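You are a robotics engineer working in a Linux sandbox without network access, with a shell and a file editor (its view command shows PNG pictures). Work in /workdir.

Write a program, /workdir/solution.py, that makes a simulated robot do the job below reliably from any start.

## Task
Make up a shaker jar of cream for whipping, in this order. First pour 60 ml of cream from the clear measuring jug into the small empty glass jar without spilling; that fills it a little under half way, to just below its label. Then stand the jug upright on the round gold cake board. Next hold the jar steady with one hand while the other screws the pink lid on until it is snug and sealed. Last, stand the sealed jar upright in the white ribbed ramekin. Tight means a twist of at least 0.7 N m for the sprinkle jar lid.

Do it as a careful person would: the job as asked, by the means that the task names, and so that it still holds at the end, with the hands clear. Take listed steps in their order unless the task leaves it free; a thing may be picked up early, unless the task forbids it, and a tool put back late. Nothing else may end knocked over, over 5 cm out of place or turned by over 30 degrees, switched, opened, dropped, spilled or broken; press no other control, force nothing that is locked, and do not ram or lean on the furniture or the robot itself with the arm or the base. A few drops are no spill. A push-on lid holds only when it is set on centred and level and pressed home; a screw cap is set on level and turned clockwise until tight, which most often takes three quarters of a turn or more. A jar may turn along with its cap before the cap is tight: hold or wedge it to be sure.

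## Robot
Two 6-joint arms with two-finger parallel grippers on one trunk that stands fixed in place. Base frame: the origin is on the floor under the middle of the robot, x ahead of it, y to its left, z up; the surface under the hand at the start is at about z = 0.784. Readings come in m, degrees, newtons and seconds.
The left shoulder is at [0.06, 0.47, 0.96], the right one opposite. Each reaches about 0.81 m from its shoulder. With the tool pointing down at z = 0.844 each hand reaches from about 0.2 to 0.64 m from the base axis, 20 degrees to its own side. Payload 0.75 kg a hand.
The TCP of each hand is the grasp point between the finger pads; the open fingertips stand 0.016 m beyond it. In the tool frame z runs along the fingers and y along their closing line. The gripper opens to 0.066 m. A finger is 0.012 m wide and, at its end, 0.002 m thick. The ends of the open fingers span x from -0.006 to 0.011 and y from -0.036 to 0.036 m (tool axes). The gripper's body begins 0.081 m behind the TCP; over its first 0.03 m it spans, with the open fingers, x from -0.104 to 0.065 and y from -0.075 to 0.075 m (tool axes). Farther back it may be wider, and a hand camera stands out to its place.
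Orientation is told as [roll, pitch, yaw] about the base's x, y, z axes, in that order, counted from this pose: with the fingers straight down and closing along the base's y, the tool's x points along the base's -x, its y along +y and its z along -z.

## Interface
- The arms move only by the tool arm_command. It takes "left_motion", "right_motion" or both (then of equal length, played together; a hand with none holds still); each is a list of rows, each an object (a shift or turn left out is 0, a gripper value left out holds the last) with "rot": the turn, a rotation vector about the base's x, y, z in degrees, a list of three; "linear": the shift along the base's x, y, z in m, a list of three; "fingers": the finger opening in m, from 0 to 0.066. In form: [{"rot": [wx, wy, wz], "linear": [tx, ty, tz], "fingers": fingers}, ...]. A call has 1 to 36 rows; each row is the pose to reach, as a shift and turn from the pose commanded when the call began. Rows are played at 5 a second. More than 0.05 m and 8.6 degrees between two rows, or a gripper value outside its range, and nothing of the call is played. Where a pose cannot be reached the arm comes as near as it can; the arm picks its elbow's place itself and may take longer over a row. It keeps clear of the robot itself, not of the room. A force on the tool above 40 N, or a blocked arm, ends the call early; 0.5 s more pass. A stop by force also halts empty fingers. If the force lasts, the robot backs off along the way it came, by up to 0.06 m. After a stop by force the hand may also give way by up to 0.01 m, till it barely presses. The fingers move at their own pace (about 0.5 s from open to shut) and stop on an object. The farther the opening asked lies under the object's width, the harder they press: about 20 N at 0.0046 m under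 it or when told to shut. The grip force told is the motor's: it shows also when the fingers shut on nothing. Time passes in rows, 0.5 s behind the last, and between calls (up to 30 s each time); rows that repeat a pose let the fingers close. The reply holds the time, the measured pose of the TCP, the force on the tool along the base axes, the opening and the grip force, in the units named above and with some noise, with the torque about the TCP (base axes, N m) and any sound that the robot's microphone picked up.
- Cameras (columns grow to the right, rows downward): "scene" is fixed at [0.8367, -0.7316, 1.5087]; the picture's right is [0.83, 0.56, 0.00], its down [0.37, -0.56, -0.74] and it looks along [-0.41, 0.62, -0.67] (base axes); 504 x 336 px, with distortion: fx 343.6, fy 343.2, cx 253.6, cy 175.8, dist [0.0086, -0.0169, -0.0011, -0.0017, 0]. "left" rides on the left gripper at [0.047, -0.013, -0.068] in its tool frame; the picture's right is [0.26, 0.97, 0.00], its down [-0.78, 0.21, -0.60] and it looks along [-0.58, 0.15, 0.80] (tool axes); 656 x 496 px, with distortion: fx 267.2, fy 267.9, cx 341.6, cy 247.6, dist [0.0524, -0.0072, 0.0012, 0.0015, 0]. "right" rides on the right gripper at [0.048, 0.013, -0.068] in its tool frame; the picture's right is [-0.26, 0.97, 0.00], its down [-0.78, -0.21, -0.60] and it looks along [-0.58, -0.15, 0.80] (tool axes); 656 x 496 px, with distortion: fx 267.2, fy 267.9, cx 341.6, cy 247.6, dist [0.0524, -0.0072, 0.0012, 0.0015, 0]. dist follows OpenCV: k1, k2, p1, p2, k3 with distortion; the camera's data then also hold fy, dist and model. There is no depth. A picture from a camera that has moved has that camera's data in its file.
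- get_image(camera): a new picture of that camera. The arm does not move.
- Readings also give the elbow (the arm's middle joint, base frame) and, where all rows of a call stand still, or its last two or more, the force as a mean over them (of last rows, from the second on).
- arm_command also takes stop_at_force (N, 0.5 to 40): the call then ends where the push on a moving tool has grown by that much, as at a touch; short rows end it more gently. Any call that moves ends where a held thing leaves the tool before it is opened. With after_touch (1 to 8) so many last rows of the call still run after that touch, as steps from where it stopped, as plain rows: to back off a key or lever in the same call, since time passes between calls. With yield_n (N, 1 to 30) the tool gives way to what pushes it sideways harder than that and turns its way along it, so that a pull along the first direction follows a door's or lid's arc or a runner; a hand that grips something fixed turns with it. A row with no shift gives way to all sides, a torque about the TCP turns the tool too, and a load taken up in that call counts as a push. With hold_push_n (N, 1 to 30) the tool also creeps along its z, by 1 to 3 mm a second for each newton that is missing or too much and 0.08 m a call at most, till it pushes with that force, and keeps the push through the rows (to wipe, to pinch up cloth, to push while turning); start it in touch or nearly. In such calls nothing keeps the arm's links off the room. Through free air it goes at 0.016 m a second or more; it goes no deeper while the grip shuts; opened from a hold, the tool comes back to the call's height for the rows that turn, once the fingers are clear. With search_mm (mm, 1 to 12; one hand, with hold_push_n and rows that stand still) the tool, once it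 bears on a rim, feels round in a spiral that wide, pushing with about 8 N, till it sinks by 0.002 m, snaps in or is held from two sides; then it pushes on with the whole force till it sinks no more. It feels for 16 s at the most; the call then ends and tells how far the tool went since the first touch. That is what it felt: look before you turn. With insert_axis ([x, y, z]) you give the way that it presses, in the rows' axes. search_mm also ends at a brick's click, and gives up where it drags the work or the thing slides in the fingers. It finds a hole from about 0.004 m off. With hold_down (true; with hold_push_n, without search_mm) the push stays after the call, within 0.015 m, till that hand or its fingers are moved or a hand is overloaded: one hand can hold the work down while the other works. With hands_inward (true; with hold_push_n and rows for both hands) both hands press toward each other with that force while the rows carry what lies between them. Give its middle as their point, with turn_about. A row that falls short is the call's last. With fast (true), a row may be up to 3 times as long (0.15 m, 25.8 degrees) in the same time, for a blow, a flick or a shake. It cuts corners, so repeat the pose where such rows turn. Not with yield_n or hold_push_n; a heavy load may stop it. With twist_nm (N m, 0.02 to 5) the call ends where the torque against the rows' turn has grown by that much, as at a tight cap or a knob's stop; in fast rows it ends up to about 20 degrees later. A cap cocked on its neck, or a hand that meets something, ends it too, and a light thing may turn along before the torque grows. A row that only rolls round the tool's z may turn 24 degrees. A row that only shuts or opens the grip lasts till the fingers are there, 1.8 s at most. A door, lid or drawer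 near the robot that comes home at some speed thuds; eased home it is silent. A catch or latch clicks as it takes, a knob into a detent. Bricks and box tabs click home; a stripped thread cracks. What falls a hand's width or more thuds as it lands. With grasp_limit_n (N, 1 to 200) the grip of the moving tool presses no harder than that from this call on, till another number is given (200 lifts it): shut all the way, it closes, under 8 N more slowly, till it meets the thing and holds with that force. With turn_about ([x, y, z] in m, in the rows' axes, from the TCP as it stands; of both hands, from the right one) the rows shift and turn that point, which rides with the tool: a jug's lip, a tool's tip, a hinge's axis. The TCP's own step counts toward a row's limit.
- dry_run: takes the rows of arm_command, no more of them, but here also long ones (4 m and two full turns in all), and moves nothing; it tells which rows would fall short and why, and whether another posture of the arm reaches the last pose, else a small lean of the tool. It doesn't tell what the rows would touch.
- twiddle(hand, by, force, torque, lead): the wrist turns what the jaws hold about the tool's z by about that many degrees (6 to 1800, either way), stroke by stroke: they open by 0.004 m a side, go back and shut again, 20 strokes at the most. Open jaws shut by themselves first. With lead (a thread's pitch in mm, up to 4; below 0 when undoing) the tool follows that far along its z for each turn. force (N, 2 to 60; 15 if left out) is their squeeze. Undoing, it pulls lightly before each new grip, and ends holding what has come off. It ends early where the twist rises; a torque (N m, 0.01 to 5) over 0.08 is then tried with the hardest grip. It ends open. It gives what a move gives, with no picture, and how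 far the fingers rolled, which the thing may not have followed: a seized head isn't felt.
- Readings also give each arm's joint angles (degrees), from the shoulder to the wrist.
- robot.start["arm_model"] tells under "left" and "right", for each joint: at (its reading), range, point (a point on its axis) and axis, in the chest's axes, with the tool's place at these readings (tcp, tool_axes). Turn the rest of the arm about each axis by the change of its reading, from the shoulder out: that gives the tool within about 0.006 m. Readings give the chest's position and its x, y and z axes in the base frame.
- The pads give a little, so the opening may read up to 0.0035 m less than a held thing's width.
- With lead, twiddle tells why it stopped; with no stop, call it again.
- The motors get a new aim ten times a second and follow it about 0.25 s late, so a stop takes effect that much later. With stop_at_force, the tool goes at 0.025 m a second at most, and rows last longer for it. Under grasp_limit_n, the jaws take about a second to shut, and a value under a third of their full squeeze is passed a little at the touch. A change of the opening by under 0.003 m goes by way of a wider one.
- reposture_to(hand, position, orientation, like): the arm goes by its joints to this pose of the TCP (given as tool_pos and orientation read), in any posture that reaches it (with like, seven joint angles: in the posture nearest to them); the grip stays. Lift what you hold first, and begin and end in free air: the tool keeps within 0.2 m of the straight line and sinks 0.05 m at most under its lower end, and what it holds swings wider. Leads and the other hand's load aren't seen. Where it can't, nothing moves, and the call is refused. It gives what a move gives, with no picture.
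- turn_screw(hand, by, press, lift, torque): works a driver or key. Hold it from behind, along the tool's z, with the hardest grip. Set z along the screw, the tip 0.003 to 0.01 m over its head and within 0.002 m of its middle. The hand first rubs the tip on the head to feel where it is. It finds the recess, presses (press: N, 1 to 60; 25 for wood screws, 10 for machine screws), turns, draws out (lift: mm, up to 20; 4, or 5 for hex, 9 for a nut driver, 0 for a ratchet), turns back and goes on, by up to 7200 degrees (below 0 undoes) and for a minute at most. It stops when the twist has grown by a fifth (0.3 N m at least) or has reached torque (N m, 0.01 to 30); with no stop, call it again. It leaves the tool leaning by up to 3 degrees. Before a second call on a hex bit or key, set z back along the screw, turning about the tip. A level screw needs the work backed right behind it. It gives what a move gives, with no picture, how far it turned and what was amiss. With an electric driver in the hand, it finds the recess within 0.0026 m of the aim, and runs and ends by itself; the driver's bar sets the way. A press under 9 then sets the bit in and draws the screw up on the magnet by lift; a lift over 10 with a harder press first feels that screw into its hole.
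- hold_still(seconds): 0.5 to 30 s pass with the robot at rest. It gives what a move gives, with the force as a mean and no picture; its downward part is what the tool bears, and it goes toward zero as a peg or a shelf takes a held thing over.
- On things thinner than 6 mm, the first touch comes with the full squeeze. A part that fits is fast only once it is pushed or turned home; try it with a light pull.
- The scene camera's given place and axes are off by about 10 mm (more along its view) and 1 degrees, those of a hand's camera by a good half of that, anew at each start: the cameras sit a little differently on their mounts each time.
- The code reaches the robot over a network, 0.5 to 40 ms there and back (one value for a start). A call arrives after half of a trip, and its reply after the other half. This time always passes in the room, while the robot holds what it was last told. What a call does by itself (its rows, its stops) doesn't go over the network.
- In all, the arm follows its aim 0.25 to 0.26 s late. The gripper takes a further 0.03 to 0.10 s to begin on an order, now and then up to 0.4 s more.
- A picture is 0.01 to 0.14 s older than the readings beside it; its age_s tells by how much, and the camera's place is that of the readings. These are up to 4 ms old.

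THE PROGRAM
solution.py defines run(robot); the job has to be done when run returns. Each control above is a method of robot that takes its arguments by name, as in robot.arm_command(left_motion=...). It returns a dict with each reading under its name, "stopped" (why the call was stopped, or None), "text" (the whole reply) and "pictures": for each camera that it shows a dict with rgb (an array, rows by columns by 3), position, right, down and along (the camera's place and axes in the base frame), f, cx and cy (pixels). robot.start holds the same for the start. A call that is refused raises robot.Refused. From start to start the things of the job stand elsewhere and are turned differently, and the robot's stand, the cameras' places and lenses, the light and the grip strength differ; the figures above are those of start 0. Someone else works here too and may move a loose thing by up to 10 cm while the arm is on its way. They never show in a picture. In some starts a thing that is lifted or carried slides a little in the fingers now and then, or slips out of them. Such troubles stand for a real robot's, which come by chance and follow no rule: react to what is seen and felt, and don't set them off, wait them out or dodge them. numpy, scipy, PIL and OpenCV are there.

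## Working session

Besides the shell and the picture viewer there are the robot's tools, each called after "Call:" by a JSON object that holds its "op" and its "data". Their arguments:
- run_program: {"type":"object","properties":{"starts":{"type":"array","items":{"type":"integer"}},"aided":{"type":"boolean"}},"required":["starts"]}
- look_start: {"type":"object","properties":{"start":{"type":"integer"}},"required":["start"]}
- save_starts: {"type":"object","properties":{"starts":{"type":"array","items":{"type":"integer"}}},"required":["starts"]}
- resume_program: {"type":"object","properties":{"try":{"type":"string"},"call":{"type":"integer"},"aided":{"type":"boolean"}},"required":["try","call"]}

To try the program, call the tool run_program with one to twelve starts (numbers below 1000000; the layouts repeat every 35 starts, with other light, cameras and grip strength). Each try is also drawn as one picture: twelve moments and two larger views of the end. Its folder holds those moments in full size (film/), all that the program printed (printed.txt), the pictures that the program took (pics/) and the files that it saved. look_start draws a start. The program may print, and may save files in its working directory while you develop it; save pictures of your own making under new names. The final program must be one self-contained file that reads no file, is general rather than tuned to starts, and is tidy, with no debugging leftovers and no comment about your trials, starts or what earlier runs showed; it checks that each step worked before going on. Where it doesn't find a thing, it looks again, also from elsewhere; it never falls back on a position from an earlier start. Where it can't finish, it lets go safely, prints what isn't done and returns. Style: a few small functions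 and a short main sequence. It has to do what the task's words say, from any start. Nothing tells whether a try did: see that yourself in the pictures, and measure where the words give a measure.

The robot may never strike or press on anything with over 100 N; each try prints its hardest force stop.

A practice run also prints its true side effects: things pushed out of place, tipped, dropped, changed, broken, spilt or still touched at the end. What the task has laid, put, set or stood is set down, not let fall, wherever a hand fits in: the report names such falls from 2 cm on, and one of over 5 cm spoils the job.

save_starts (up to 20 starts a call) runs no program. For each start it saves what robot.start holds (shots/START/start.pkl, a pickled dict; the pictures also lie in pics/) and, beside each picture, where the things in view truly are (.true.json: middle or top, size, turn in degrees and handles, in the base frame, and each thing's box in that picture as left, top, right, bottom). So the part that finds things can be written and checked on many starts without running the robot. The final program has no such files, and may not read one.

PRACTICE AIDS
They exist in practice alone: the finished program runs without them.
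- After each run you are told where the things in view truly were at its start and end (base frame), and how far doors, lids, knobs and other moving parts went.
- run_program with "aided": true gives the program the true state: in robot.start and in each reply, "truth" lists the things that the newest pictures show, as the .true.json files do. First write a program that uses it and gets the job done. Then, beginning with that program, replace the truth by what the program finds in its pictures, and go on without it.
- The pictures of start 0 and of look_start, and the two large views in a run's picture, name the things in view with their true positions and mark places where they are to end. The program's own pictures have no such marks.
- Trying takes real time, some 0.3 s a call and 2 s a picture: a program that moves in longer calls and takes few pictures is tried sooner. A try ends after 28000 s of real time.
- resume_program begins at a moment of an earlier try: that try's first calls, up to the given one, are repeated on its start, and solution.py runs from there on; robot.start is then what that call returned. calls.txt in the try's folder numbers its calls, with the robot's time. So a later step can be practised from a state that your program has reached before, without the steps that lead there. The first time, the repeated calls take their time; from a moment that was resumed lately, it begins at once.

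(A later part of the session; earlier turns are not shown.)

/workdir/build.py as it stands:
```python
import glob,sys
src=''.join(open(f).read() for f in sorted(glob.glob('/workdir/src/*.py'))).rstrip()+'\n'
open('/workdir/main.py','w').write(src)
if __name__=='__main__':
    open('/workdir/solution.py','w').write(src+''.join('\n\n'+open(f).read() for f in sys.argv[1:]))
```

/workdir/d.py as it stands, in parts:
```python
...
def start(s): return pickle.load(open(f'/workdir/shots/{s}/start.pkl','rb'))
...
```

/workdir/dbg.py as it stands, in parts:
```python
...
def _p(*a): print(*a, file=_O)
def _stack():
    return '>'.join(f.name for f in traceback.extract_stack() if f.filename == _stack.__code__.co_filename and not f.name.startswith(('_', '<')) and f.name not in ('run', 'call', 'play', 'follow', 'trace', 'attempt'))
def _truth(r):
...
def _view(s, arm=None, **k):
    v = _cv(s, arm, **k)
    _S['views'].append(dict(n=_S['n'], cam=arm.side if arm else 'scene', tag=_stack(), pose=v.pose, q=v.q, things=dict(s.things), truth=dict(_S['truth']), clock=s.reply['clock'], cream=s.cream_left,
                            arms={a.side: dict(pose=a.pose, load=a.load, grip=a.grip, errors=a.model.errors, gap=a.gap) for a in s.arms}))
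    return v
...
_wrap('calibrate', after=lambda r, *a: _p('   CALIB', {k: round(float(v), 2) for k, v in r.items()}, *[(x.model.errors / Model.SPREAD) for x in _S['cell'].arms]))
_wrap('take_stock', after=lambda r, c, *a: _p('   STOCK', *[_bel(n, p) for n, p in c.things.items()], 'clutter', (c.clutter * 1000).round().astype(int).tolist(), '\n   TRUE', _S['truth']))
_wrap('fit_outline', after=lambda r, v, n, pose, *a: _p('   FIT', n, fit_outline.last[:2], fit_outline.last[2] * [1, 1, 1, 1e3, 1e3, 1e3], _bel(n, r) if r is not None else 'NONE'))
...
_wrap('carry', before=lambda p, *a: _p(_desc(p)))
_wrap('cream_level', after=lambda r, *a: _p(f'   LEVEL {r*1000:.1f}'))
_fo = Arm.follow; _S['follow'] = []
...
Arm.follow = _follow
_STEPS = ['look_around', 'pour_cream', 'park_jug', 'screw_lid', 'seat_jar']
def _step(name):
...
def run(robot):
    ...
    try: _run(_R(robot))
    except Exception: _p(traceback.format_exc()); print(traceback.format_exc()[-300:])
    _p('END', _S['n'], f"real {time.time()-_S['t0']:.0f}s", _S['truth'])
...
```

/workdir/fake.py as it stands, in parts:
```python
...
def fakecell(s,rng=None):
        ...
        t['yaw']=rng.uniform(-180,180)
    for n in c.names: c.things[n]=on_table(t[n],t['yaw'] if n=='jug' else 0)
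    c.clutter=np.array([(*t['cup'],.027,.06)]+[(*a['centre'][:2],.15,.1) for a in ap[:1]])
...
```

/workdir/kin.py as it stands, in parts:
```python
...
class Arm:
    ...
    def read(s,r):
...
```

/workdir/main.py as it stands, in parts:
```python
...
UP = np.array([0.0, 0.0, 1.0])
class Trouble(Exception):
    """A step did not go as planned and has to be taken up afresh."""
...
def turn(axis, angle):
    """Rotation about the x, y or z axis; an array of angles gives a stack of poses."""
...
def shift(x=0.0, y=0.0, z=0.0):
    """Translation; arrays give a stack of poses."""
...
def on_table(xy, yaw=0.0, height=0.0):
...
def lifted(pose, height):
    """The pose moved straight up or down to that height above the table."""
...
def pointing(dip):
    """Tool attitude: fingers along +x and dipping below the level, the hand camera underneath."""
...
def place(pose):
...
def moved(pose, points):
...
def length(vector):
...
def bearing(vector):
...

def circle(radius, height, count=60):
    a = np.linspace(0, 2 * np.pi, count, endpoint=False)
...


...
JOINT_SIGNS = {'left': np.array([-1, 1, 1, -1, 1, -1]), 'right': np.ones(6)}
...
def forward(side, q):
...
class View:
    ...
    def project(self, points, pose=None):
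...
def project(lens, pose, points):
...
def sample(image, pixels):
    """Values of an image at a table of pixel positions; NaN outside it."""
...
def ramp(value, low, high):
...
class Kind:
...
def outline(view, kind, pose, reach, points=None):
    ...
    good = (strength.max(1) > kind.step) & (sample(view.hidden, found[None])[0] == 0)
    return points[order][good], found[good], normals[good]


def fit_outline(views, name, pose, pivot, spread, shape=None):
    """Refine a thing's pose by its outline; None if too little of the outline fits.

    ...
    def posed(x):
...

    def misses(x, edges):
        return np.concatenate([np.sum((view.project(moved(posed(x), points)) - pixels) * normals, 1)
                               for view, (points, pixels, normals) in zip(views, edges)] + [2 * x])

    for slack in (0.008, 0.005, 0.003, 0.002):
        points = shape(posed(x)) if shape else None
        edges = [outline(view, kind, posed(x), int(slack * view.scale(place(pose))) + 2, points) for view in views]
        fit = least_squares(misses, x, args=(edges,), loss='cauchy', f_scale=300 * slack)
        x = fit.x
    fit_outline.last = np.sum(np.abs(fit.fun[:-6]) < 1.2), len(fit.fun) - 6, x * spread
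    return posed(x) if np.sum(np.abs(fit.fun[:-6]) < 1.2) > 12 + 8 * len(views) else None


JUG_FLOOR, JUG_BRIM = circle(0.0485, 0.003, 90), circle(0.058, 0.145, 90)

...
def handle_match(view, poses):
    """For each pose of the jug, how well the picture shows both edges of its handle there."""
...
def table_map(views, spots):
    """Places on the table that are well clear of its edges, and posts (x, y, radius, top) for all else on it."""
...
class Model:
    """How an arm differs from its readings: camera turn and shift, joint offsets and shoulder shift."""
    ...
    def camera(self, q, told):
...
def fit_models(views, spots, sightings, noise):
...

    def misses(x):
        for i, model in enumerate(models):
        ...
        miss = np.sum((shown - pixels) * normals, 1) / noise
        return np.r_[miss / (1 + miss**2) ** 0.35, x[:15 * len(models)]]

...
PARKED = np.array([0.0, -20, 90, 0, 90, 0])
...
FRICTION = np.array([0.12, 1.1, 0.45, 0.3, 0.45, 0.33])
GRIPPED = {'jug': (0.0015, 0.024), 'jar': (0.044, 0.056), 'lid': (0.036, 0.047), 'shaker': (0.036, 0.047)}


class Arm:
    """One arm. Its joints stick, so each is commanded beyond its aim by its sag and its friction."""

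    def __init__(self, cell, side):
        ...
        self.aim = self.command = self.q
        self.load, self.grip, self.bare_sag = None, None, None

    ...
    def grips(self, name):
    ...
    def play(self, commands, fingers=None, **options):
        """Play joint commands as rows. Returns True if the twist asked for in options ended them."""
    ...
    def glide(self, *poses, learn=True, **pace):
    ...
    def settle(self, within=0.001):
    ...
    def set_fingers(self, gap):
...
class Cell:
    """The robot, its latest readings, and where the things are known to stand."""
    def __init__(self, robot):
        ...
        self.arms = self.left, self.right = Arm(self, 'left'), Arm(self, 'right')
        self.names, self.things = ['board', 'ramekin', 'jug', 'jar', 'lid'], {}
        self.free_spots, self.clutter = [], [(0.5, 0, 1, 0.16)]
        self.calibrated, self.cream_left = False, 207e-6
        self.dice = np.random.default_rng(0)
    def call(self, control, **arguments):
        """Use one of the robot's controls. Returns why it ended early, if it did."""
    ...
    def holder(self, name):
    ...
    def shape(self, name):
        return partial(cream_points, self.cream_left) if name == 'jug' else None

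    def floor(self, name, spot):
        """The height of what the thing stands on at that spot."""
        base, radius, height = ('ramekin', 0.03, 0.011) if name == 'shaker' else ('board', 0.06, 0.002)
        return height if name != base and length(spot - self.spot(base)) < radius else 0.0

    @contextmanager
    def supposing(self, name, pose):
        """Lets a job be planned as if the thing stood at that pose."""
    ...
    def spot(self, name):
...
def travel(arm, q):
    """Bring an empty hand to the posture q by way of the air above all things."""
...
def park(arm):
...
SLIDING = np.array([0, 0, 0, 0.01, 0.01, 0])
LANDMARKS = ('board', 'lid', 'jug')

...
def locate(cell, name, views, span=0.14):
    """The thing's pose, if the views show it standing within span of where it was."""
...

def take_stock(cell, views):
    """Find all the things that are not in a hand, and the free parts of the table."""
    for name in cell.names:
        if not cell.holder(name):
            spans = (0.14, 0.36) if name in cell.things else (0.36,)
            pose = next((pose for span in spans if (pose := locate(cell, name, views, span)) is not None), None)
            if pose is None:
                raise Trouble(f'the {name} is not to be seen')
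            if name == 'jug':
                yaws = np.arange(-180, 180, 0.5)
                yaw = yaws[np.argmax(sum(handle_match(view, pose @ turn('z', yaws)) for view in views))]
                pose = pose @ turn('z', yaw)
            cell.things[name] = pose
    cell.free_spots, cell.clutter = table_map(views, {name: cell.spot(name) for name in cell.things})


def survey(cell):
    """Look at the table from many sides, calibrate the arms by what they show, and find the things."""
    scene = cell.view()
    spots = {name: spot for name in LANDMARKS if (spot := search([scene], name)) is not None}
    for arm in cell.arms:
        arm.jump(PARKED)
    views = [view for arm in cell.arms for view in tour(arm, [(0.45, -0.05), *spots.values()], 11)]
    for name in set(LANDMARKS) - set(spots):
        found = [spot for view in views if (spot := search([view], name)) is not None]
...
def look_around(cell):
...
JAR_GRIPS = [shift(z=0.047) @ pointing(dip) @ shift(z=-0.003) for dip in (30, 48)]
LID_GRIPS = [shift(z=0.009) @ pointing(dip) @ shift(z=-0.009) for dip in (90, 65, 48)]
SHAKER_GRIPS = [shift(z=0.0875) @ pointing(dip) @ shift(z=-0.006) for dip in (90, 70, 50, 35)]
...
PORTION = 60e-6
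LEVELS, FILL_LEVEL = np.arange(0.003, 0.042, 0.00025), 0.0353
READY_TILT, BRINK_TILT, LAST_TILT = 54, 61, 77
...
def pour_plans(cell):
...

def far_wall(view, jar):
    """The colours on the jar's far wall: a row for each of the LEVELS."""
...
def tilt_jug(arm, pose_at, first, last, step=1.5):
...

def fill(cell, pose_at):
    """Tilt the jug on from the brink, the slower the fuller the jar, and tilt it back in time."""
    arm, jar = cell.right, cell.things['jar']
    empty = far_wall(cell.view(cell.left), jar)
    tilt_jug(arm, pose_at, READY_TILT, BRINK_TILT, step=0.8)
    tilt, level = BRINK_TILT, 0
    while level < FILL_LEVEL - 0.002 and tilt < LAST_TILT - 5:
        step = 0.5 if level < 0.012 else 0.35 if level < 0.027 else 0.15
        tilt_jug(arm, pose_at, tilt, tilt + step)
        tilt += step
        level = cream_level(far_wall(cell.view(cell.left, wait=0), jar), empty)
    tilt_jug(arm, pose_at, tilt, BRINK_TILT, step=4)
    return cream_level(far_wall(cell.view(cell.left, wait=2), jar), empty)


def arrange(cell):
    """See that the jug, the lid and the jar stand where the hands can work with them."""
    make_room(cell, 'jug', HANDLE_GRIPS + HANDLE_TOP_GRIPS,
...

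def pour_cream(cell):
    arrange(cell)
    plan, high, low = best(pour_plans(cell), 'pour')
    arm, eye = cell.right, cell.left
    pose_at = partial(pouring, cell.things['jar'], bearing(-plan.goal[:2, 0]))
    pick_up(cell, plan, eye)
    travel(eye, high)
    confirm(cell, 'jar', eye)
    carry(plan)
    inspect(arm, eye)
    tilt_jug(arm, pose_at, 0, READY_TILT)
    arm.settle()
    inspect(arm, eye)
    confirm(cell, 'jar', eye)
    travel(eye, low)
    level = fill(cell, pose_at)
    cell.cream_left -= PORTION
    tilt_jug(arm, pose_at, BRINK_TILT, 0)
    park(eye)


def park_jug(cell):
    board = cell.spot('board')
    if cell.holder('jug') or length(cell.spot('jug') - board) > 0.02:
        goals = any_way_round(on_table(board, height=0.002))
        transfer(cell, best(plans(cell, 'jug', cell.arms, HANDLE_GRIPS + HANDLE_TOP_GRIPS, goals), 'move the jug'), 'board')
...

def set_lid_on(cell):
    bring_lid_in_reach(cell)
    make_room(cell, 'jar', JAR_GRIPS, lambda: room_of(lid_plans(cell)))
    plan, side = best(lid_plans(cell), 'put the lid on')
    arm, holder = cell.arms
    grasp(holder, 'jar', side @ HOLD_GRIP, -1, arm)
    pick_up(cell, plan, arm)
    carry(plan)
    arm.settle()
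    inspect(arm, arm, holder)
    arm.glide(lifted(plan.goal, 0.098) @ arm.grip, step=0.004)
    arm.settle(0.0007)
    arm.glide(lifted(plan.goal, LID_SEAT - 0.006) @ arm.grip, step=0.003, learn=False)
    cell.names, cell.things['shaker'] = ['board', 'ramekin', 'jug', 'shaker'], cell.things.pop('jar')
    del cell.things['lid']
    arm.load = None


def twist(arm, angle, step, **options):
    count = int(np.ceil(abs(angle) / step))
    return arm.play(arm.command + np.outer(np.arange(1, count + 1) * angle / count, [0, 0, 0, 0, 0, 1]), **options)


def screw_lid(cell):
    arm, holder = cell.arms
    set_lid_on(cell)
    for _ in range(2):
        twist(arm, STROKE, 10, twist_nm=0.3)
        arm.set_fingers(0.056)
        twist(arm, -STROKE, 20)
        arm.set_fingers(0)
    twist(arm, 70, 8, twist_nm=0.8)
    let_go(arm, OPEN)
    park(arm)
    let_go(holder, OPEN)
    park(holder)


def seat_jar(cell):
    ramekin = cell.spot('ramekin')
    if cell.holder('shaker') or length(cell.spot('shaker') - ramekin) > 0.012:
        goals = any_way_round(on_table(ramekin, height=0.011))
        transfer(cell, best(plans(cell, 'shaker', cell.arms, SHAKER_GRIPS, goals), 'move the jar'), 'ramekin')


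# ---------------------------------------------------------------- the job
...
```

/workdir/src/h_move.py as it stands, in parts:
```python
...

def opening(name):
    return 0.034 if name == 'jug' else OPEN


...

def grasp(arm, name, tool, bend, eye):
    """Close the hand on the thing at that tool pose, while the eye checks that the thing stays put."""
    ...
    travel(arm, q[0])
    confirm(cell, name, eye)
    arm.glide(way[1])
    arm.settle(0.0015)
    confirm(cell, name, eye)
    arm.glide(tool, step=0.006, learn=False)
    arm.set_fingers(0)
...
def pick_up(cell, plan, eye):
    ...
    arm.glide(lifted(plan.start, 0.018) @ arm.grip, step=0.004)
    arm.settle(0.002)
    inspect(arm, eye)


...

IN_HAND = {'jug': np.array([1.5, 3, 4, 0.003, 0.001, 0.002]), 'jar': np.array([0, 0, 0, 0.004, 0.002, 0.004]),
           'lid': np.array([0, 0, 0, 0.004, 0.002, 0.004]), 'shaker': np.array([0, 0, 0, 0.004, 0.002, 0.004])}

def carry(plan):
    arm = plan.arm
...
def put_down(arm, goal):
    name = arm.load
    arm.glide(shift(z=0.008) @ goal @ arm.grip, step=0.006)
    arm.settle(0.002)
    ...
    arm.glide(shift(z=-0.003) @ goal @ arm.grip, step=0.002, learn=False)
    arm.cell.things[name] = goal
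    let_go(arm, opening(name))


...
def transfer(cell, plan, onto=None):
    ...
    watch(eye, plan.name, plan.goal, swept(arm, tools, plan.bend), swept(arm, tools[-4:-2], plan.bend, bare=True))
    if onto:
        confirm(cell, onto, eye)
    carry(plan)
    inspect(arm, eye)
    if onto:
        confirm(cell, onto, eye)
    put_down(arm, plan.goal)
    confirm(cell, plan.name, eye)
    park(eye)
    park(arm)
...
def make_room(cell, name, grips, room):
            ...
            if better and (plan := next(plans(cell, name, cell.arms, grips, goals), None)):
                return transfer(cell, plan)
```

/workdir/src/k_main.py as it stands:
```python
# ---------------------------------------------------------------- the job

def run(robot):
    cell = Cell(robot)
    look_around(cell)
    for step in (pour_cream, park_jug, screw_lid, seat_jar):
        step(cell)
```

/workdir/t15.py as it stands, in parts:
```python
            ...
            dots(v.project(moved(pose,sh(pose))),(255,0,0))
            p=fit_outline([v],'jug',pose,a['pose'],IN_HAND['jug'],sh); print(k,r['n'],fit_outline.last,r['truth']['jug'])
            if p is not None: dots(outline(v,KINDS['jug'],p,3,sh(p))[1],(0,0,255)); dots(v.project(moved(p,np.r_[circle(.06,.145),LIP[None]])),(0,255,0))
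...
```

```bash
cd /workdir && cat > ed.py <<'E'
import glob
def rep(a,b):
    hits=[f for f in glob.glob('/workdir/src/*.py')+['/workdir/dbg.py'] if a in open(f).read()]
    assert len(hits)==1 and open(hits[0]).read().count(a)==1,(hits,a)
    s=open(hits[0]).read(); open(hits[0],'w').write(s.replace(a,b))
def fn(name,new):
    """replace top-level or method def"""
    import re
    hits=[]
    for f in glob.glob('/workdir/src/*.py'):
        s=open(f).read()
        for m in re.finditer(r'^( *)def '+name+r'\(.*\n(?:(?:\1 .*\n|\n)*\1 .*\n)',s,re.M): hits.append((f,s,m))
    assert len(hits)==1,(name,len(hits))
    f,s,m=hits[0]; new=new.strip('\n')
    open(f,'w').write(s[:m.start()]+new+'\n'+s[m.end():] if new else s[:m.start()]+s[m.end():].lstrip('\n'))
E
cat > e1.py <<'E'
from ed import *
rep("def circle(radius, height, count=60):","def circle(radius, height, count=90):")
rep("circle(0.0485, 0.003, 90), circle(0.058, 0.145, 90)","circle(0.0485, 0.003), circle(0.058, 0.145)")
rep('''    return points[order][good], found[good], normals[good]
''','''    lens = place(np.linalg.inv(pose) @ view.pose)
    if kind.thin and lens[2] < kind.height:
        good &= points[order, :2] @ lens[:2] > kind.radius**2
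    return points[order][good], found[good], normals[good]


def tempered(miss):
    """A miss, in units of its noise, that counts for little more once it is plainly too large."""
    return miss / (1 + miss**2) ** 0.35
''')
rep("np.r_[miss / (1 + miss**2) ** 0.35, x[:15","np.r_[tempered(miss), x[:15")
rep('''        return np.concatenate([np.sum((view.project(moved(posed(x), points)) - pixels) * normals, 1)
                               for view, (points, pixels, normals) in zip(views, edges)] + [2 * x])
''','''        return np.concatenate([np.sum((view.project(moved(posed(x), points)) - pixels) * normals, 1)
                               for view, (points, pixels, normals) in zip(views, edges)])
''')
rep("def misses(x, edges):","def misses(x):")
rep('''        fit = least_squares(misses, x, args=(edges,), loss='cauchy', f_scale=300 * slack)
        x = fit.x
    fit_outline.last = np.sum(np.abs(fit.fun[:-6]) < 1.2), len(fit.fun) - 6, x * spread
    return posed(x) if np.sum(np.abs(fit.fun[:-6]) < 1.2) > 12 + 8 * len(views) else None
''','''        x = least_squares(lambda x: np.r_[tempered(misses(x)), 2 * x], x, ftol=1e-4).x
    fit_outline.last = int(np.sum(np.abs(misses(x)) < 1.5)), len(misses(x)), x * spread
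    return posed(x) if np.sum(np.abs(misses(x)) < 1.5) > 10 + 10 * len(views) else None
''')
fn('jump','''
    def jump(self, q, splits=2):
        """Go to q by the joints, through free air; in two legs if the whole way is refused."""
        pose = forward(self.side, q + self.sag)
        angles = Rotation.from_matrix((pose @ pointing(90))[:3, :3]).as_euler('xyz', degrees=True)
        like = np.insert(q * JOINT_SIGNS[self.side], 2, 0)
        try:
            stopped = self.cell.call('reposture_to', hand=self.side, position=place(pose).tolist(),
                                     orientation=angles.tolist(), like=like.tolist())
        except Trouble:
            if not splits:
                raise
            self.jump(max(np.linspace(self.q, q, 6)[2:4], key=lambda between: abs(between[4])), splits - 1)
            return self.jump(q, splits - 1)
        self.aim, self.command = q, q + self.sag
        if stopped or np.abs(self.q - q).max() > 15:
            self.aim = self.command = self.q
            raise Trouble(stopped or f'the {self.side} arm took another posture')
''')
rep("self.load, self.grip, self.bare_sag = None, None, None","self.around, self.load, self.grip, self.bare_sag = None, None, None, None")
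rep("self.calibrated, self.cream_left = False, 207e-6","self.calibrated, self.level, self.sealed = False, JAR_FLOOR, False")
rep("        return partial(cream_points, self.cream_left) if name == 'jug' else None","        return partial(cream_points, CREAM - JAR_AREA * (self.level - JAR_FLOOR)) if name == 'jug' else None")
rep("JUG_FLOOR, JUG_BRIM = ","CREAM, PORTION = 207e-6, 60e-6\nJAR_FLOOR, JAR_AREA = 0.002, np.pi * 0.024**2\nJUG_FLOOR, JUG_BRIM = ")
rep("cream=s.cream_left","cream=CREAM - JAR_AREA * (s.level - JAR_FLOOR)")
fn('floor','''
    def floor(self, name, spot):
        """The height of what the thing stands on at that spot."""
        base = 'ramekin' if name == 'shaker' else 'board'
        radius, height = SEATS[base]
        return height if name != base and length(spot - self.spot(base)) < radius else 0.0
''')
rep("\n\nclass Arm:","SEATS = {'board': (0.06, 0.002), 'ramekin': (0.03, 0.011)}\n\n\nclass Arm:")
rep("        self.names, self.things = ['board', 'ramekin', 'jug', 'jar', 'lid'], {}\n        self.free_spots, self.clutter = [], ","        self.things, self.free_spots, self.clutter = {}, [], ")
fn('take_stock','''
def take_stock(cell, views):
    """Find all the things that are not in a hand, and the free parts of the table.

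    The jar with its lid on is one thing, the shaker.
    """
    shaker = locate(cell, 'shaker', views, 0.36) if is_filled(cell) and not cell.holder('lid') else None
    closed = shaker is not None or cell.sealed
    names = ['board', 'ramekin', 'jug'] + (['shaker'] if closed else ['jar', 'lid'])
    for name in names:
        if not cell.holder(name):
            spans = (0.14, 0.36) if name in cell.things else (0.36,)
            pose = next((pose for span in spans if (pose := locate(cell, name, views, span)) is not None), None)
            if pose is None:
                raise Trouble(f'the {name} is not to be seen')
            if name == 'jug':
                poses = pose @ turn('z', np.arange(0, 360, 0.5))
                pose = poses[np.argmax(sum(handle_match(view, poses) for view in views))]
            cell.things[name] = pose
    cell.things = {name: cell.things[name] for name in names}
    cell.free_spots, cell.clutter = table_map(views, {name: cell.spot(name) for name in names})
''')
rep('''    for arm in cell.arms:
        arm.jump(PARKED)
''','''    for arm in cell.arms:
        arm.model = Model(arm.side)
        arm.jump(PARKED)
''')
fn('confirm','''
def confirm(cell, name, *views):
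    """Make sure that the thing still stands where it is known to. Returns the pose that the views show."""
    known = cell.things[name]
    pose = fit_outline(views, name, known, known, SETTLED, cell.shape(name))
    if pose is None or length(place(pose) - place(known)) > 0.005:
        raise Trouble(f'the {name} is not where it was')
    return pose
''')
rep("LANDMARKS = ","SETTLED = np.array([0, 0, 0, 0.006, 0.006, 0.001])\nLANDMARKS = ")
rep('''    confirm(cell, name, eye)
    arm.glide(way[1])
    arm.settle(0.0015)
    confirm(cell, name, eye)
''','''    confirm(cell, name, cell.view(eye))
    arm.around = name
    arm.glide(way[1])
    arm.settle(0.0015)
    confirm(cell, name, *views_of(name, arm, eye))
''')
rep("def grasp(",'''def views_of(name, arm, eye):
    """Pictures of a thing at the arm's fingers: from the eye and, of a small thing, from the arm's own camera."""
    return [arm.cell.view(camera) for camera in ([eye] if name == 'jug' or eye is arm else [eye, arm])]


def grasp(''')
fn('inspect','''
def inspect(arm, views):
    """See how the load sits in the hand. Returns whether the views show it."""
    name = arm.load
    if not arm.grips(name):
        raise Trouble(f'the {name} has slipped out of the hand')
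    pose = fit_outline(views, name, arm.load_pose, arm.pose, JUG_PLAY if name == 'jug' else PLAY, arm.cell.shape(name))
    if pose is not None:
        arm.grip = np.linalg.inv(pose) @ arm.pose
    return pose is not None
''')
s=open('src/h_move.py').read(); a=s.index('IN_HAND = '); b=s.index('def carry(plan'); open('src/h_move.py','w').write(s[:a]+s[b:])
rep("\n\ndef opening(","PLAY, JUG_PLAY = np.array([1, 3, 1, 0.004, 0.002, 0.004]), np.array([1, 2, 3, 0.002, 0.001, 0.002])\n\n\ndef opening(")
rep('''    arm.settle(0.002)
    inspect(arm, eye)
''','''    arm.settle(0.002)
    inspect(arm, views_of(plan.name, arm, eye))
''')
rep("    let_go(arm, opening(name))\n","    let_go(arm)\n")
rep("    name = arm.load\n    arm.glide(shift(z=0.008)","    arm.glide(shift(z=0.008)")
rep("arm.cell.things[name] = goal","arm.cell.things[arm.load] = goal")
fn('let_go','''
def let_go(arm):
    arm.set_fingers(opening(arm.around))
    arm.around = arm.load = None
    arm.glide(arm.pose @ STAND_OFF[0], learn=False)
''')
rep('''    if onto:
        confirm(cell, onto, eye)
    carry(plan)
    inspect(arm, eye)
    if onto:
        confirm(cell, onto, eye)
    put_down(arm, plan.goal)
    confirm(cell, plan.name, eye)
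''','''    if onto:
        confirm(cell, onto, cell.view(eye))
    carry(plan)
    views = views_of(plan.name, arm, eye)
    inspect(arm, views)
    if onto:
        confirm(cell, onto, views[0])
    put_down(arm, plan.goal)
''')
rep('''                return transfer(cell, plan)
''','''                transfer(cell, plan)
                return look_around(cell)


def stand(cell, name, grips, base):
    """Stand the thing on the middle of its base; by way of the table if no hand can take it straight there."""
    def choices():
        return plans(cell, name, cell.arms, grips, any_way_round(on_table(cell.spot(base), height=SEATS[base][1])))

    if not any(choices()):
        make_room(cell, name, grips, lambda: room_of(zip(choices())))
    transfer(cell, best(choices(), f'move the {name}'), base)
''')
rep("LEVELS, FILL_LEVEL = np.arange(0.003, 0.042, 0.00025), 0.0353","LEVELS, FILL_LEVEL = np.arange(JAR_FLOOR, 0.042, 0.00025), JAR_FLOOR + PORTION / JAR_AREA")
fn('far_wall','''
def far_wall(cell, wait):
    """The colours on the jar's far wall, a row for each of the LEVELS, in a new picture that shows the jar in place."""
    view = cell.view(cell.left, wait)
    confirm(cell, 'jar', view)
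    jar = place(cell.things['jar'])
    sides = turn('z', bearing(jar - place(view.pose)) + np.linspace(-60, 60, 41))
    wall = jar + place(sides @ shift(0.024)) + LEVELS[:, None, None] * UP
    return cv2.blur(np.nan_to_num(sample(view.colour, view.project(wall))), (5, 1))
''')
fn('cream_level','''
def cream_level(wall, before, old_level):
    """The height up to which the wall looks unlike it did before, when the cream stood at the old level."""
    change = np.min([np.abs((wall - np.roll(before, rows, 0)) / (0.2, 0.035, 0.05)).max(2) for rows in range(-6, 7)], 0)
    return LEVELS[np.argmax(np.cumsum(np.maximum(ramp(change, 0.4, 1).mean(1), LEVELS <= old_level) - 0.55))]
''')
fn('fill','''
def fill(cell, pose_at):
    """Tilt the jug on, the slower the fuller the jar, and tilt it back in time."""
    arm, tilt = cell.right, READY_TILT
    before = far_wall(cell, 0.5), cell.level
    try:
        while cell.level < FILL_LEVEL - 0.002 and tilt < LAST_TILT - 5:
            step = 3.5 if tilt < BRINK_TILT else 0.5 if cell.level < 0.012 else 0.35 if cell.level < 0.027 else 0.15
            tilt_jug(arm, pose_at, tilt, tilt + step, step=0.8)
            tilt += step
            cell.level = cream_level(far_wall(cell, 0), *before)
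    finally:
        tilt_jug(arm, pose_at, tilt, min(tilt, BRINK_TILT), step=4)
        cell.call('hold_still', seconds=2)
        tilt_jug(arm, pose_at, min(tilt, BRINK_TILT), 48)
    cell.level = cream_level(far_wall(cell, 0.5), *before)
''')
fn('pour_cream','''
def pour_cream(cell):
    arrange(cell)
    plan, high, low = best(pour_plans(cell), 'pour')
    arm, eye = cell.right, cell.left
    pose_at = partial(pouring, cell.things['jar'], bearing(-plan.goal[:2, 0]))

    def check():
        view = cell.view(eye)
        confirm(cell, 'jar', view)
        if not inspect(arm, [view]):
            raise Trouble('the jug has shifted in the hand')

    pick_up(cell, plan, eye)
    travel(eye, high)
    confirm(cell, 'jar', cell.view(eye))
    carry(plan)
    check()
    tilt_jug(arm, pose_at, 0, READY_TILT)
    arm.settle()
    check()
    travel(eye, low)
    fill(cell, pose_at)
    tilt_jug(arm, pose_at, 48, 0)
''')
fn('park_jug','''
def park_jug(cell):
    stand(cell, 'jug', HANDLE_GRIPS + HANDLE_TOP_GRIPS, 'board')
''')
E
python e1.py && python build.py && grep -n "twist\|lid" runs/013_start41/o.txt | head -5 | cut -c1-200; tail -32 runs/013_start41/o.txt | cut -c1-220
```

```text
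1:start 84.0 [0. 0. 0.] [0. 0. 0.] -170.6 gap 0.0419 [  8.5 -12.2   2.7] 0.02 -0.05 jar [0.337, 0.072, 0.83] -134.0 0 lid [0.337, 0.072, 0.876] -0.0 []
2:turn 0 85.5 [ 0.3 -0.4 -0.4] [ 0.5 -0.3 -0.3] -170.6 gap 0.0419 [  9.2 -11.3  13.4] 0.03 0.0 jar [0.337, 0.072, 0.83] -134.0 0 lid [0.337, 0.072, 0.875] -0.0 []
3:turn 110 88.5 [-0.2  0.  -1.7] [ 1.3 -0.4 -0.2] -60.9 gap 0.0419 [-7.4 10.7 12.4] 0.15 0.04 jar [0.338, 0.072, 0.83] -134.0 0 lid [0.338, 0.072, 0.874] -109.0 []
4:grip 0.056 89.6 [-0.2  0.3 -9.5] [ 1.4 -0.3  0. ] -60.4 gap 0.0558 [-2.4  2.8  5.2] 0.04 -0.01 jar [0.338, 0.072, 0.83] -134.0 0 lid [0.338, 0.071, 0.875] -109.0 []
5:turn -110 91.3 [ -0.3   2.2 -11.9] [ 1.4 -0.1  0.2] -169.9 gap 0.0558 [-9.8 12.9  0.2] -0.04 -0.09 jar [0.338, 0.072, 0.831] -134.0 0 lid [0.338, 0.072, 0.875] -109.0 []
start 84.0 [0. 0. 0.] [0. 0. 0.] -170.6 gap 0.0419 [  8.5 -12.2   2.7] 0.02 -0.05 jar [0.337, 0.072, 0.83] -134.0 0 lid [0.337, 0.072, 0.876] -0.0 []
turn 0 85.5 [ 0.3 -0.4 -0.4] [ 0.5 -0.3 -0.3] -170.6 gap 0.0419 [  9.2 -11.3  13.4] 0.03 0.0 jar [0.337, 0.072, 0.83] -134.0 0 lid [0.337, 0.072, 0.875] -0.0 []
turn 110 88.5 [-0.2  0.  -1.7] [ 1.3 -0.4 -0.2] -60.9 gap 0.0419 [-7.4 10.7 12.4] 0.15 0.04 jar [0.338, 0.072, 0.83] -134.0 0 lid [0.338, 0.072, 0.874] -109.0 []
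grip 0.056 89.6 [-0.2  0.3 -9.5] [ 1.4 -0.3  0. ] -60.4 gap 0.0558 [-2.4  2.8  5.2] 0.04 -0.01 jar [0.338, 0.072, 0.83] -134.0 0 lid [0.338, 0.071, 0.875] -109.0 []
turn -110 91.3 [ -0.3   2.2 -11.9] [ 1.4 -0.1  0.2] -169.9 gap 0.0558 [-9.8 12.9  0.2] -0.04 -0.09 jar [0.338, 0.072, 0.831] -134.0 0 lid [0.338, 0.072, 0.875] -109.0 []
grip 0 92.4 [ -0.3   2.  -11.9] [ 1.4 -0.1  0.2] -170.6 gap 0.0423 [-6.6  9.7  2.5] -0.06 0.04 jar [0.338, 0.072, 0.831] -134.0 0 lid [0.338, 0.072, 0.875] -109.0 []
turn 110 95.9 [  1.7  -2.4 -13.8] [ 0.3  0.2 -0.2] -62.3 gap 0.0423 [ 6.2 -7.6  3. ] -0.14 0.04 jar [0.336, 0.069, 0.83] -142.0 0 lid [0.336, 0.069, 0.873] -208.0 ['stopped in row 11 (left hand): the torque grew by the a
grip 0.056 97.0 [  1.6  -2.5 -13.9] [ 0.3  0.3 -0.1] -63.1 gap 0.0563 [ 4.5 -7.6  1.7] -0.08 -0.03 jar [0.336, 0.069, 0.83] -142.0 0 lid [0.336, 0.069, 0.873] -208.0 []
turn -110 98.7 [ 0.5 -2.  -7.9] [1.2 0.  0. ] -173.2 gap 0.0563 [-12.7  17.2  -1.6] -0.01 -0.12 jar [0.337, 0.068, 0.83] -142.0 0 lid [0.337, 0.069, 0.873] -209.0 []
grip 0 100.3 [ 0.3 -2.7 -7.8] [ 1.5 -0.2  0.1] -173.2 gap 0.0426 [-8.3 10.7  1.2] -0.18 -0.06 jar [0.337, 0.068, 0.83] -142.0 0 lid [0.337, 0.069, 0.873] -209.0 []
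turn 90 103.5 [ 3.1 -4.3 -8.9] [ 3.8 -1.2 -0.1] -128.4 gap 0.0426 [ 5.4 -7.4  4.9] -0.12 -0.06 jar [0.339, 0.067, 0.83] -142.0 1 lid [0.34, 0.066, 0.873] -253.0 ['stopped in row 10 (left hand): the torque grew by the amo
turn 4 104.4 [ 3.5 -4.5 -8.8] [ 4.2 -1.4 -0.1] -126.9 gap 0.0426 [ 3.5 -6.  10. ] 0.43 -0.37 jar [0.34, 0.067, 0.83] -142.0 1 lid [0.34, 0.066, 0.873] -254.0 []
turn 4 105.3 [ 3.6 -4.6 -9.2] [ 4.3 -1.7  0. ] -122.8 gap 0.0426 [  6.2 -11.2  14.7] 0.52 -0.45 jar [0.34, 0.066, 0.83] -143.0 1 lid [0.34, 0.066, 0.873] -257.0 []
turn 4 106.2 [ 3.6 -4.7 -9.1] [ 4.4 -1.6  0. ] -119.3 gap 0.0426 [ 2.1 -4.3  9.9] 0.6 -0.45 jar [0.34, 0.066, 0.83] -143.0 1 lid [0.34, 0.066, 0.873] -260.0 []
turn 4 107.2 [ 4.6 -6.2 -9.1] [ 6.1 -2.4 -0.4] -115.3 gap 0.0426 [ 3.2 -5.5 10.6] 0.66 -0.35 jar [0.341, 0.065, 0.83] -145.0 0 lid [0.341, 0.065, 0.873] -262.0 []
turn 4 108.1 [ 5.1 -6.7 -9.6] [ 6.6 -2.6 -0.5] -111.6 gap 0.0426 [  4.9 -10.8  13.5] 0.7 -0.38 jar [0.342, 0.064, 0.83] -146.0 0 lid [0.342, 0.064, 0.873] -265.0 []
turn 4 109.0 [ 5.3 -6.8 -9.7] [ 6.6 -2.7 -0.6] -108.0 gap 0.0426 [ 3.5 -5.7 12.7] 0.76 -0.51 jar [0.342, 0.064, 0.83] -146.0 0 lid [0.342, 0.064, 0.873] -268.0 []
turn 4 110.1 [  5.4  -6.9 -10. ] [ 6.8 -2.7 -0.6] -103.6 gap 0.0426 [ 3.1 -5.9 12.6] 0.74 -0.43 jar [0.342, 0.064, 0.83] -147.0 0 lid [0.342, 0.064, 0.873] -270.0 []
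turn 4 111.0 [ 5.6 -7.  -9.9] [ 6.9 -2.7 -0.5] -99.7 gap 0.0426 [-1.6  1.1  7.2] 0.69 -0.52 jar [0.342, 0.064, 0.83] -147.0 0 lid [0.342, 0.063, 0.873] -270.0 []
turn 4 111.9 [  5.9  -6.9 -10.2] [ 6.9 -2.8 -0.6] -95.3 gap 0.0421 [ 1.3 -2.3 12.7] 0.62 -0.36 jar [0.342, 0.064, 0.83] -147.0 0 lid [0.342, 0.063, 0.873] -270.0 []
turn 4 112.9 [  6.1  -7.5 -10.4] [ 6.9 -3.  -0.6] -91.7 gap 0.042 [ 3.  -4.6 14.2] 0.66 -0.57 jar [0.342, 0.063, 0.83] -148.0 0 lid [0.342, 0.063, 0.873] -271.0 []
grip 0.06 114.0 [  6.2  -5.9 -13.7] [ 7.  -3.1 -0.6] -89.1 gap 0.0597 [ 2.7 -4.2 11.5] 0.15 -0.04 jar [0.342, 0.063, 0.83] -148.0 0 lid [0.342, 0.063, 0.873] -270.0 []
```

```bash
cd /workdir && cat > e1.py <<'E'
from ed import *
fn('set_lid_on','''
def set_lid_on(cell):
    """Take hold of the jar and set the lid on its neck. Returns the side from which the jar is held."""
    bring_lid_in_reach(cell)
    make_room(cell, 'jar', JAR_GRIPS, lambda: room_of(lid_plans(cell)))
    plan, side = best(lid_plans(cell), 'put the lid on')
    arm, holder = cell.arms
    grasp(holder, 'jar', side @ HOLD_GRIP, -1, arm)
    cell.things['jar'] = confirm(cell, 'jar', *views_of('jar', holder, arm))
    pick_up(cell, plan, arm)
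    carry(plan)
    arm.settle()
    views = views_of('lid', arm, holder)
    if not inspect(arm, views):
        raise Trouble('the lid has shifted in the hand')
    neck = on_table(place(confirm(cell, 'jar', *views)), bearing(plan.goal[:2, 0]))
    arm.glide(lifted(neck, 0.099) @ arm.grip, step=0.004)
    arm.settle(0.0007)
    arm.glide(lifted(neck, LID_SEAT - 0.006) @ arm.grip, step=0.003, learn=False)
    del cell.things['jar'], cell.things['lid']
    cell.things['shaker'], arm.load = neck, None
    return side
''')
fn('twist','''
def twist(arm, angle, torque):
    """Turn the hand clockwise by the angle. Returns True if it met that torque first."""
    count = int(np.ceil(angle / 8))
    return arm.play(arm.command + np.outer(np.linspace(0, angle, count + 1)[1:], [0, 0, 0, 0, 0, 1]), twist_nm=torque)


def stroke_start(spot, side):
    return on_table(spot, bearing(side[:2, 0]) + STROKE_START, LID_SEAT - 0.001) @ LID_GRIPS[0]


def regrip(arm, side):
    start = stroke_start(place(arm.pose), side)
    arm.set_fingers(0.06)
    arm.glide(start, swing=6)
    arm.settle()
    arm.set_fingers(0)
    if not arm.grips('lid'):
        raise Trouble('the fingers missed the lid')
''')
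fn('screw_lid','''
def screw_lid(cell):
    arm, holder = cell.arms
    if 'lid' in cell.things:
        side = set_lid_on(cell)
    else:
        side, _ = best(iter(holds(cell, 'shaker')), 'hold the jar')
        grasp(holder, 'shaker', side @ HOLD_GRIP, -1, arm)
        grasp(arm, 'shaker', stroke_start(place(side), side), 1, arm)
    for _ in range(7):
        snug = twist(arm, STROKE, 0.35)
        regrip(arm, side)
        if snug:
            break
    else:
        raise Trouble('the lid does not take on the thread')
    for torque in (0.8, 0.72):
        if twist(arm, 48, torque):
            break
        regrip(arm, side)
    cell.sealed = True
''')
fn('seat_jar','''
def seat_jar(cell):
    stand(cell, 'shaker', SHAKER_GRIPS, 'ramekin')
''')
rep("'shaker': (0.036, 0.047)}","'shaker': (0.036, 0.056)}")
open('src/k_main.py','w').write('''# ---------------------------------------------------------------- the job

def is_filled(cell):
    return cell.level > FILL_LEVEL - 0.003


def stands_on(name, base, cell):
    return not cell.holder(name) and length(cell.spot(name) - cell.spot(base)) < SEATS[base][0] / 2


STEPS = (('pour the cream into the jar', pour_cream, is_filled),
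         ('stand the jug on the cake board', park_jug, partial(stands_on, 'jug', 'board')),
         ('screw the lid on', screw_lid, lambda cell: cell.sealed),
         ('stand the jar in the ramekin', seat_jar, partial(stands_on, 'shaker', 'ramekin')))


def clear_hands(cell):
    """Open the hands that carry nothing and take them out of the way, the upper one first."""
    for arm in sorted(cell.arms, key=lambda arm: -place(arm.pose)[2]):
        if not (arm.load and arm.grips(arm.load)):
            if arm.around:
                let_go(arm)
            if cell.calibrated:
                park(arm)


def run(robot):
    cell, first = Cell(robot), 0
    for _ in range(ROUNDS):
        try:
            clear_hands(cell)
            look_around(cell)
            first = next((i for i, (_, _, done) in enumerate(STEPS) if not done(cell)), None)
            if first is None:
                return print('The sealed jar of cream stands in the ramekin, and the jug on the cake board.')
            STEPS[first][1](cell)
        except Trouble as trouble:
            print(f'Starting afresh: {trouble}.')
    print('Not done:', '; '.join(words for words, _, _ in STEPS[first:]))
''')
rep("\n\ndef clear_hands(","ROUNDS = 9\n\n\ndef clear_hands(")
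rep("    return '>'.join(","    return '>'.join( ")
rep("print(traceback.format_exc()[-300:])","print(traceback.format_exc()[-200:])")
rep("_p(traceback.format_exc());","_p(traceback.format_exc()[-900:]);")
E
python e1.py && python build.py dbg.py && sed -i "s/if a<=n<=b and not re.search(r'view\\\\s\*\$',l):/if a<=n<=b and not re.search(r'view\\\\s*\$',l) and (len(sys.argv)>4 or not re.search(r'travel>\\\\w+ .* tz \\\\S+\\\\s*\$',l)):/" sh.py && cat sh.py && sed -i "s/for n in c.names: c.things/for n in ['board','ramekin','jug','jar','lid']: c.things/" fake.py && sed -i "s/IN_HAND\['jug'\]/JUG_PLAY/" t15.py && python t15.py
```

```text
import sys,re,glob
k=sys.argv[1]; f=sorted(glob.glob(f'/workdir/runs/{k}*' if k[:3].isdigit() else f'/workdir/runs/*{k}'))[-1]+'/o.txt'; a=int(sys.argv[2]) if len(sys.argv)>2 else 0; b=int(sys.argv[3]) if len(sys.argv)>3 else 9999; n=0
for l in open(f):
    m=re.match(r'(\d+) ',l)
    if m: n=int(m[1])
    if a<=n<=b and not re.search(r'view\s*$',l) and (len(sys.argv)>4 or not re.search(r'travel>\w+ .* tz \S+\s*$',l)):
        l=re.sub(r'(\w+>)+(\w+>\w+)',r'\2',l); l=l.replace('np.int64',''); l=re.sub(r' +',' ',l).replace('rows ','r'); print(l.rstrip()[:230])
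015_start6 125 (92, 92, array([ 0.047,  0.968, -3.296, -0.001, -0.001,  0.   ])) (0.295, -0.104, 0.871, -8.0, 3)
015_start6 133 (56, 75, array([ 0.004,  0.817, -0.597,  0.001, -0.   ,  0.   ])) (0.447, 0.008, 0.877, -30.0, 1)
015_start6 139 (37, 48, array([-0.026, -0.774, -1.698,  0.   , -0.   , -0.001])) (0.435, 0.016, 0.927, -30.0, 53)
016_start27 89 (91, 92, array([ 0.191, -0.258, -1.764,  0.   , -0.   ,  0.   ])) (0.4, -0.224, 0.87, -23.0, 2)
016_start27 97 (81, 83, array([ 0.143, -0.184, -2.392, -0.   , -0.   ,  0.   ])) (0.344, -0.054, 0.882, -80.0, 1)
016_start27 103 (49, 51, array([ 0.113, -0.125, -4.848,  0.001, -0.   ,  0.001])) (0.341, -0.04, 0.929, -79.0, 54)
016_start27 169 (76, 89, array([-0.334, -0.317, -0.819,  0.002,  0.001, -0.001])) (0.693, -0.19, 0.885, -93.0, 1)
```

```bash
cd /workdir && cat > e1.py <<'E'
from ed import *
rep("np.r_[tempered(misses(x)), 2 * x]","np.r_[tempered(misses(x) / noise), 2 * x / noise]")
rep("for slack in (0.008, 0.005, 0.003, 0.002):","for slack, noise in ((0.008, 4), (0.005, 2.5), (0.003, 1.5), (0.002, 1)):")
E
python e1.py && python t15.py && python build.py dbg.py
```

```text
015_start6 125 (92, 92, array([ 0.042,  0.94 , -3.289, -0.001, -0.001,  0.   ])) (0.295, -0.104, 0.871, -8.0, 3)
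015_start6 133 (62, 75, array([ 0.028,  0.365, -1.829, -0.   , -0.001,  0.   ])) (0.447, 0.008, 0.877, -30.0, 1)
015_start6 139 (37, 48, array([-0.002, -0.78 , -1.627,  0.   , -0.   , -0.001])) (0.435, 0.016, 0.927, -30.0, 53)
016_start27 89 (91, 92, array([ 0.188, -0.254, -1.763,  0.   , -0.   ,  0.   ])) (0.4, -0.224, 0.87, -23.0, 2)
016_start27 97 (82, 83, array([ 0.165, -0.119, -2.344, -0.   , -0.   ,  0.   ])) (0.344, -0.054, 0.882, -80.0, 1)
016_start27 103 (49, 52, array([ 0.156, -0.094, -4.648,  0.001, -0.   ,  0.001])) (0.341, -0.04, 0.929, -79.0, 54)
016_start27 169 (79, 90, array([-0.383, -0.222, -0.37 ,  0.002,  0.001, -0.001])) (0.693, -0.19, 0.885, -93.0, 1)
```

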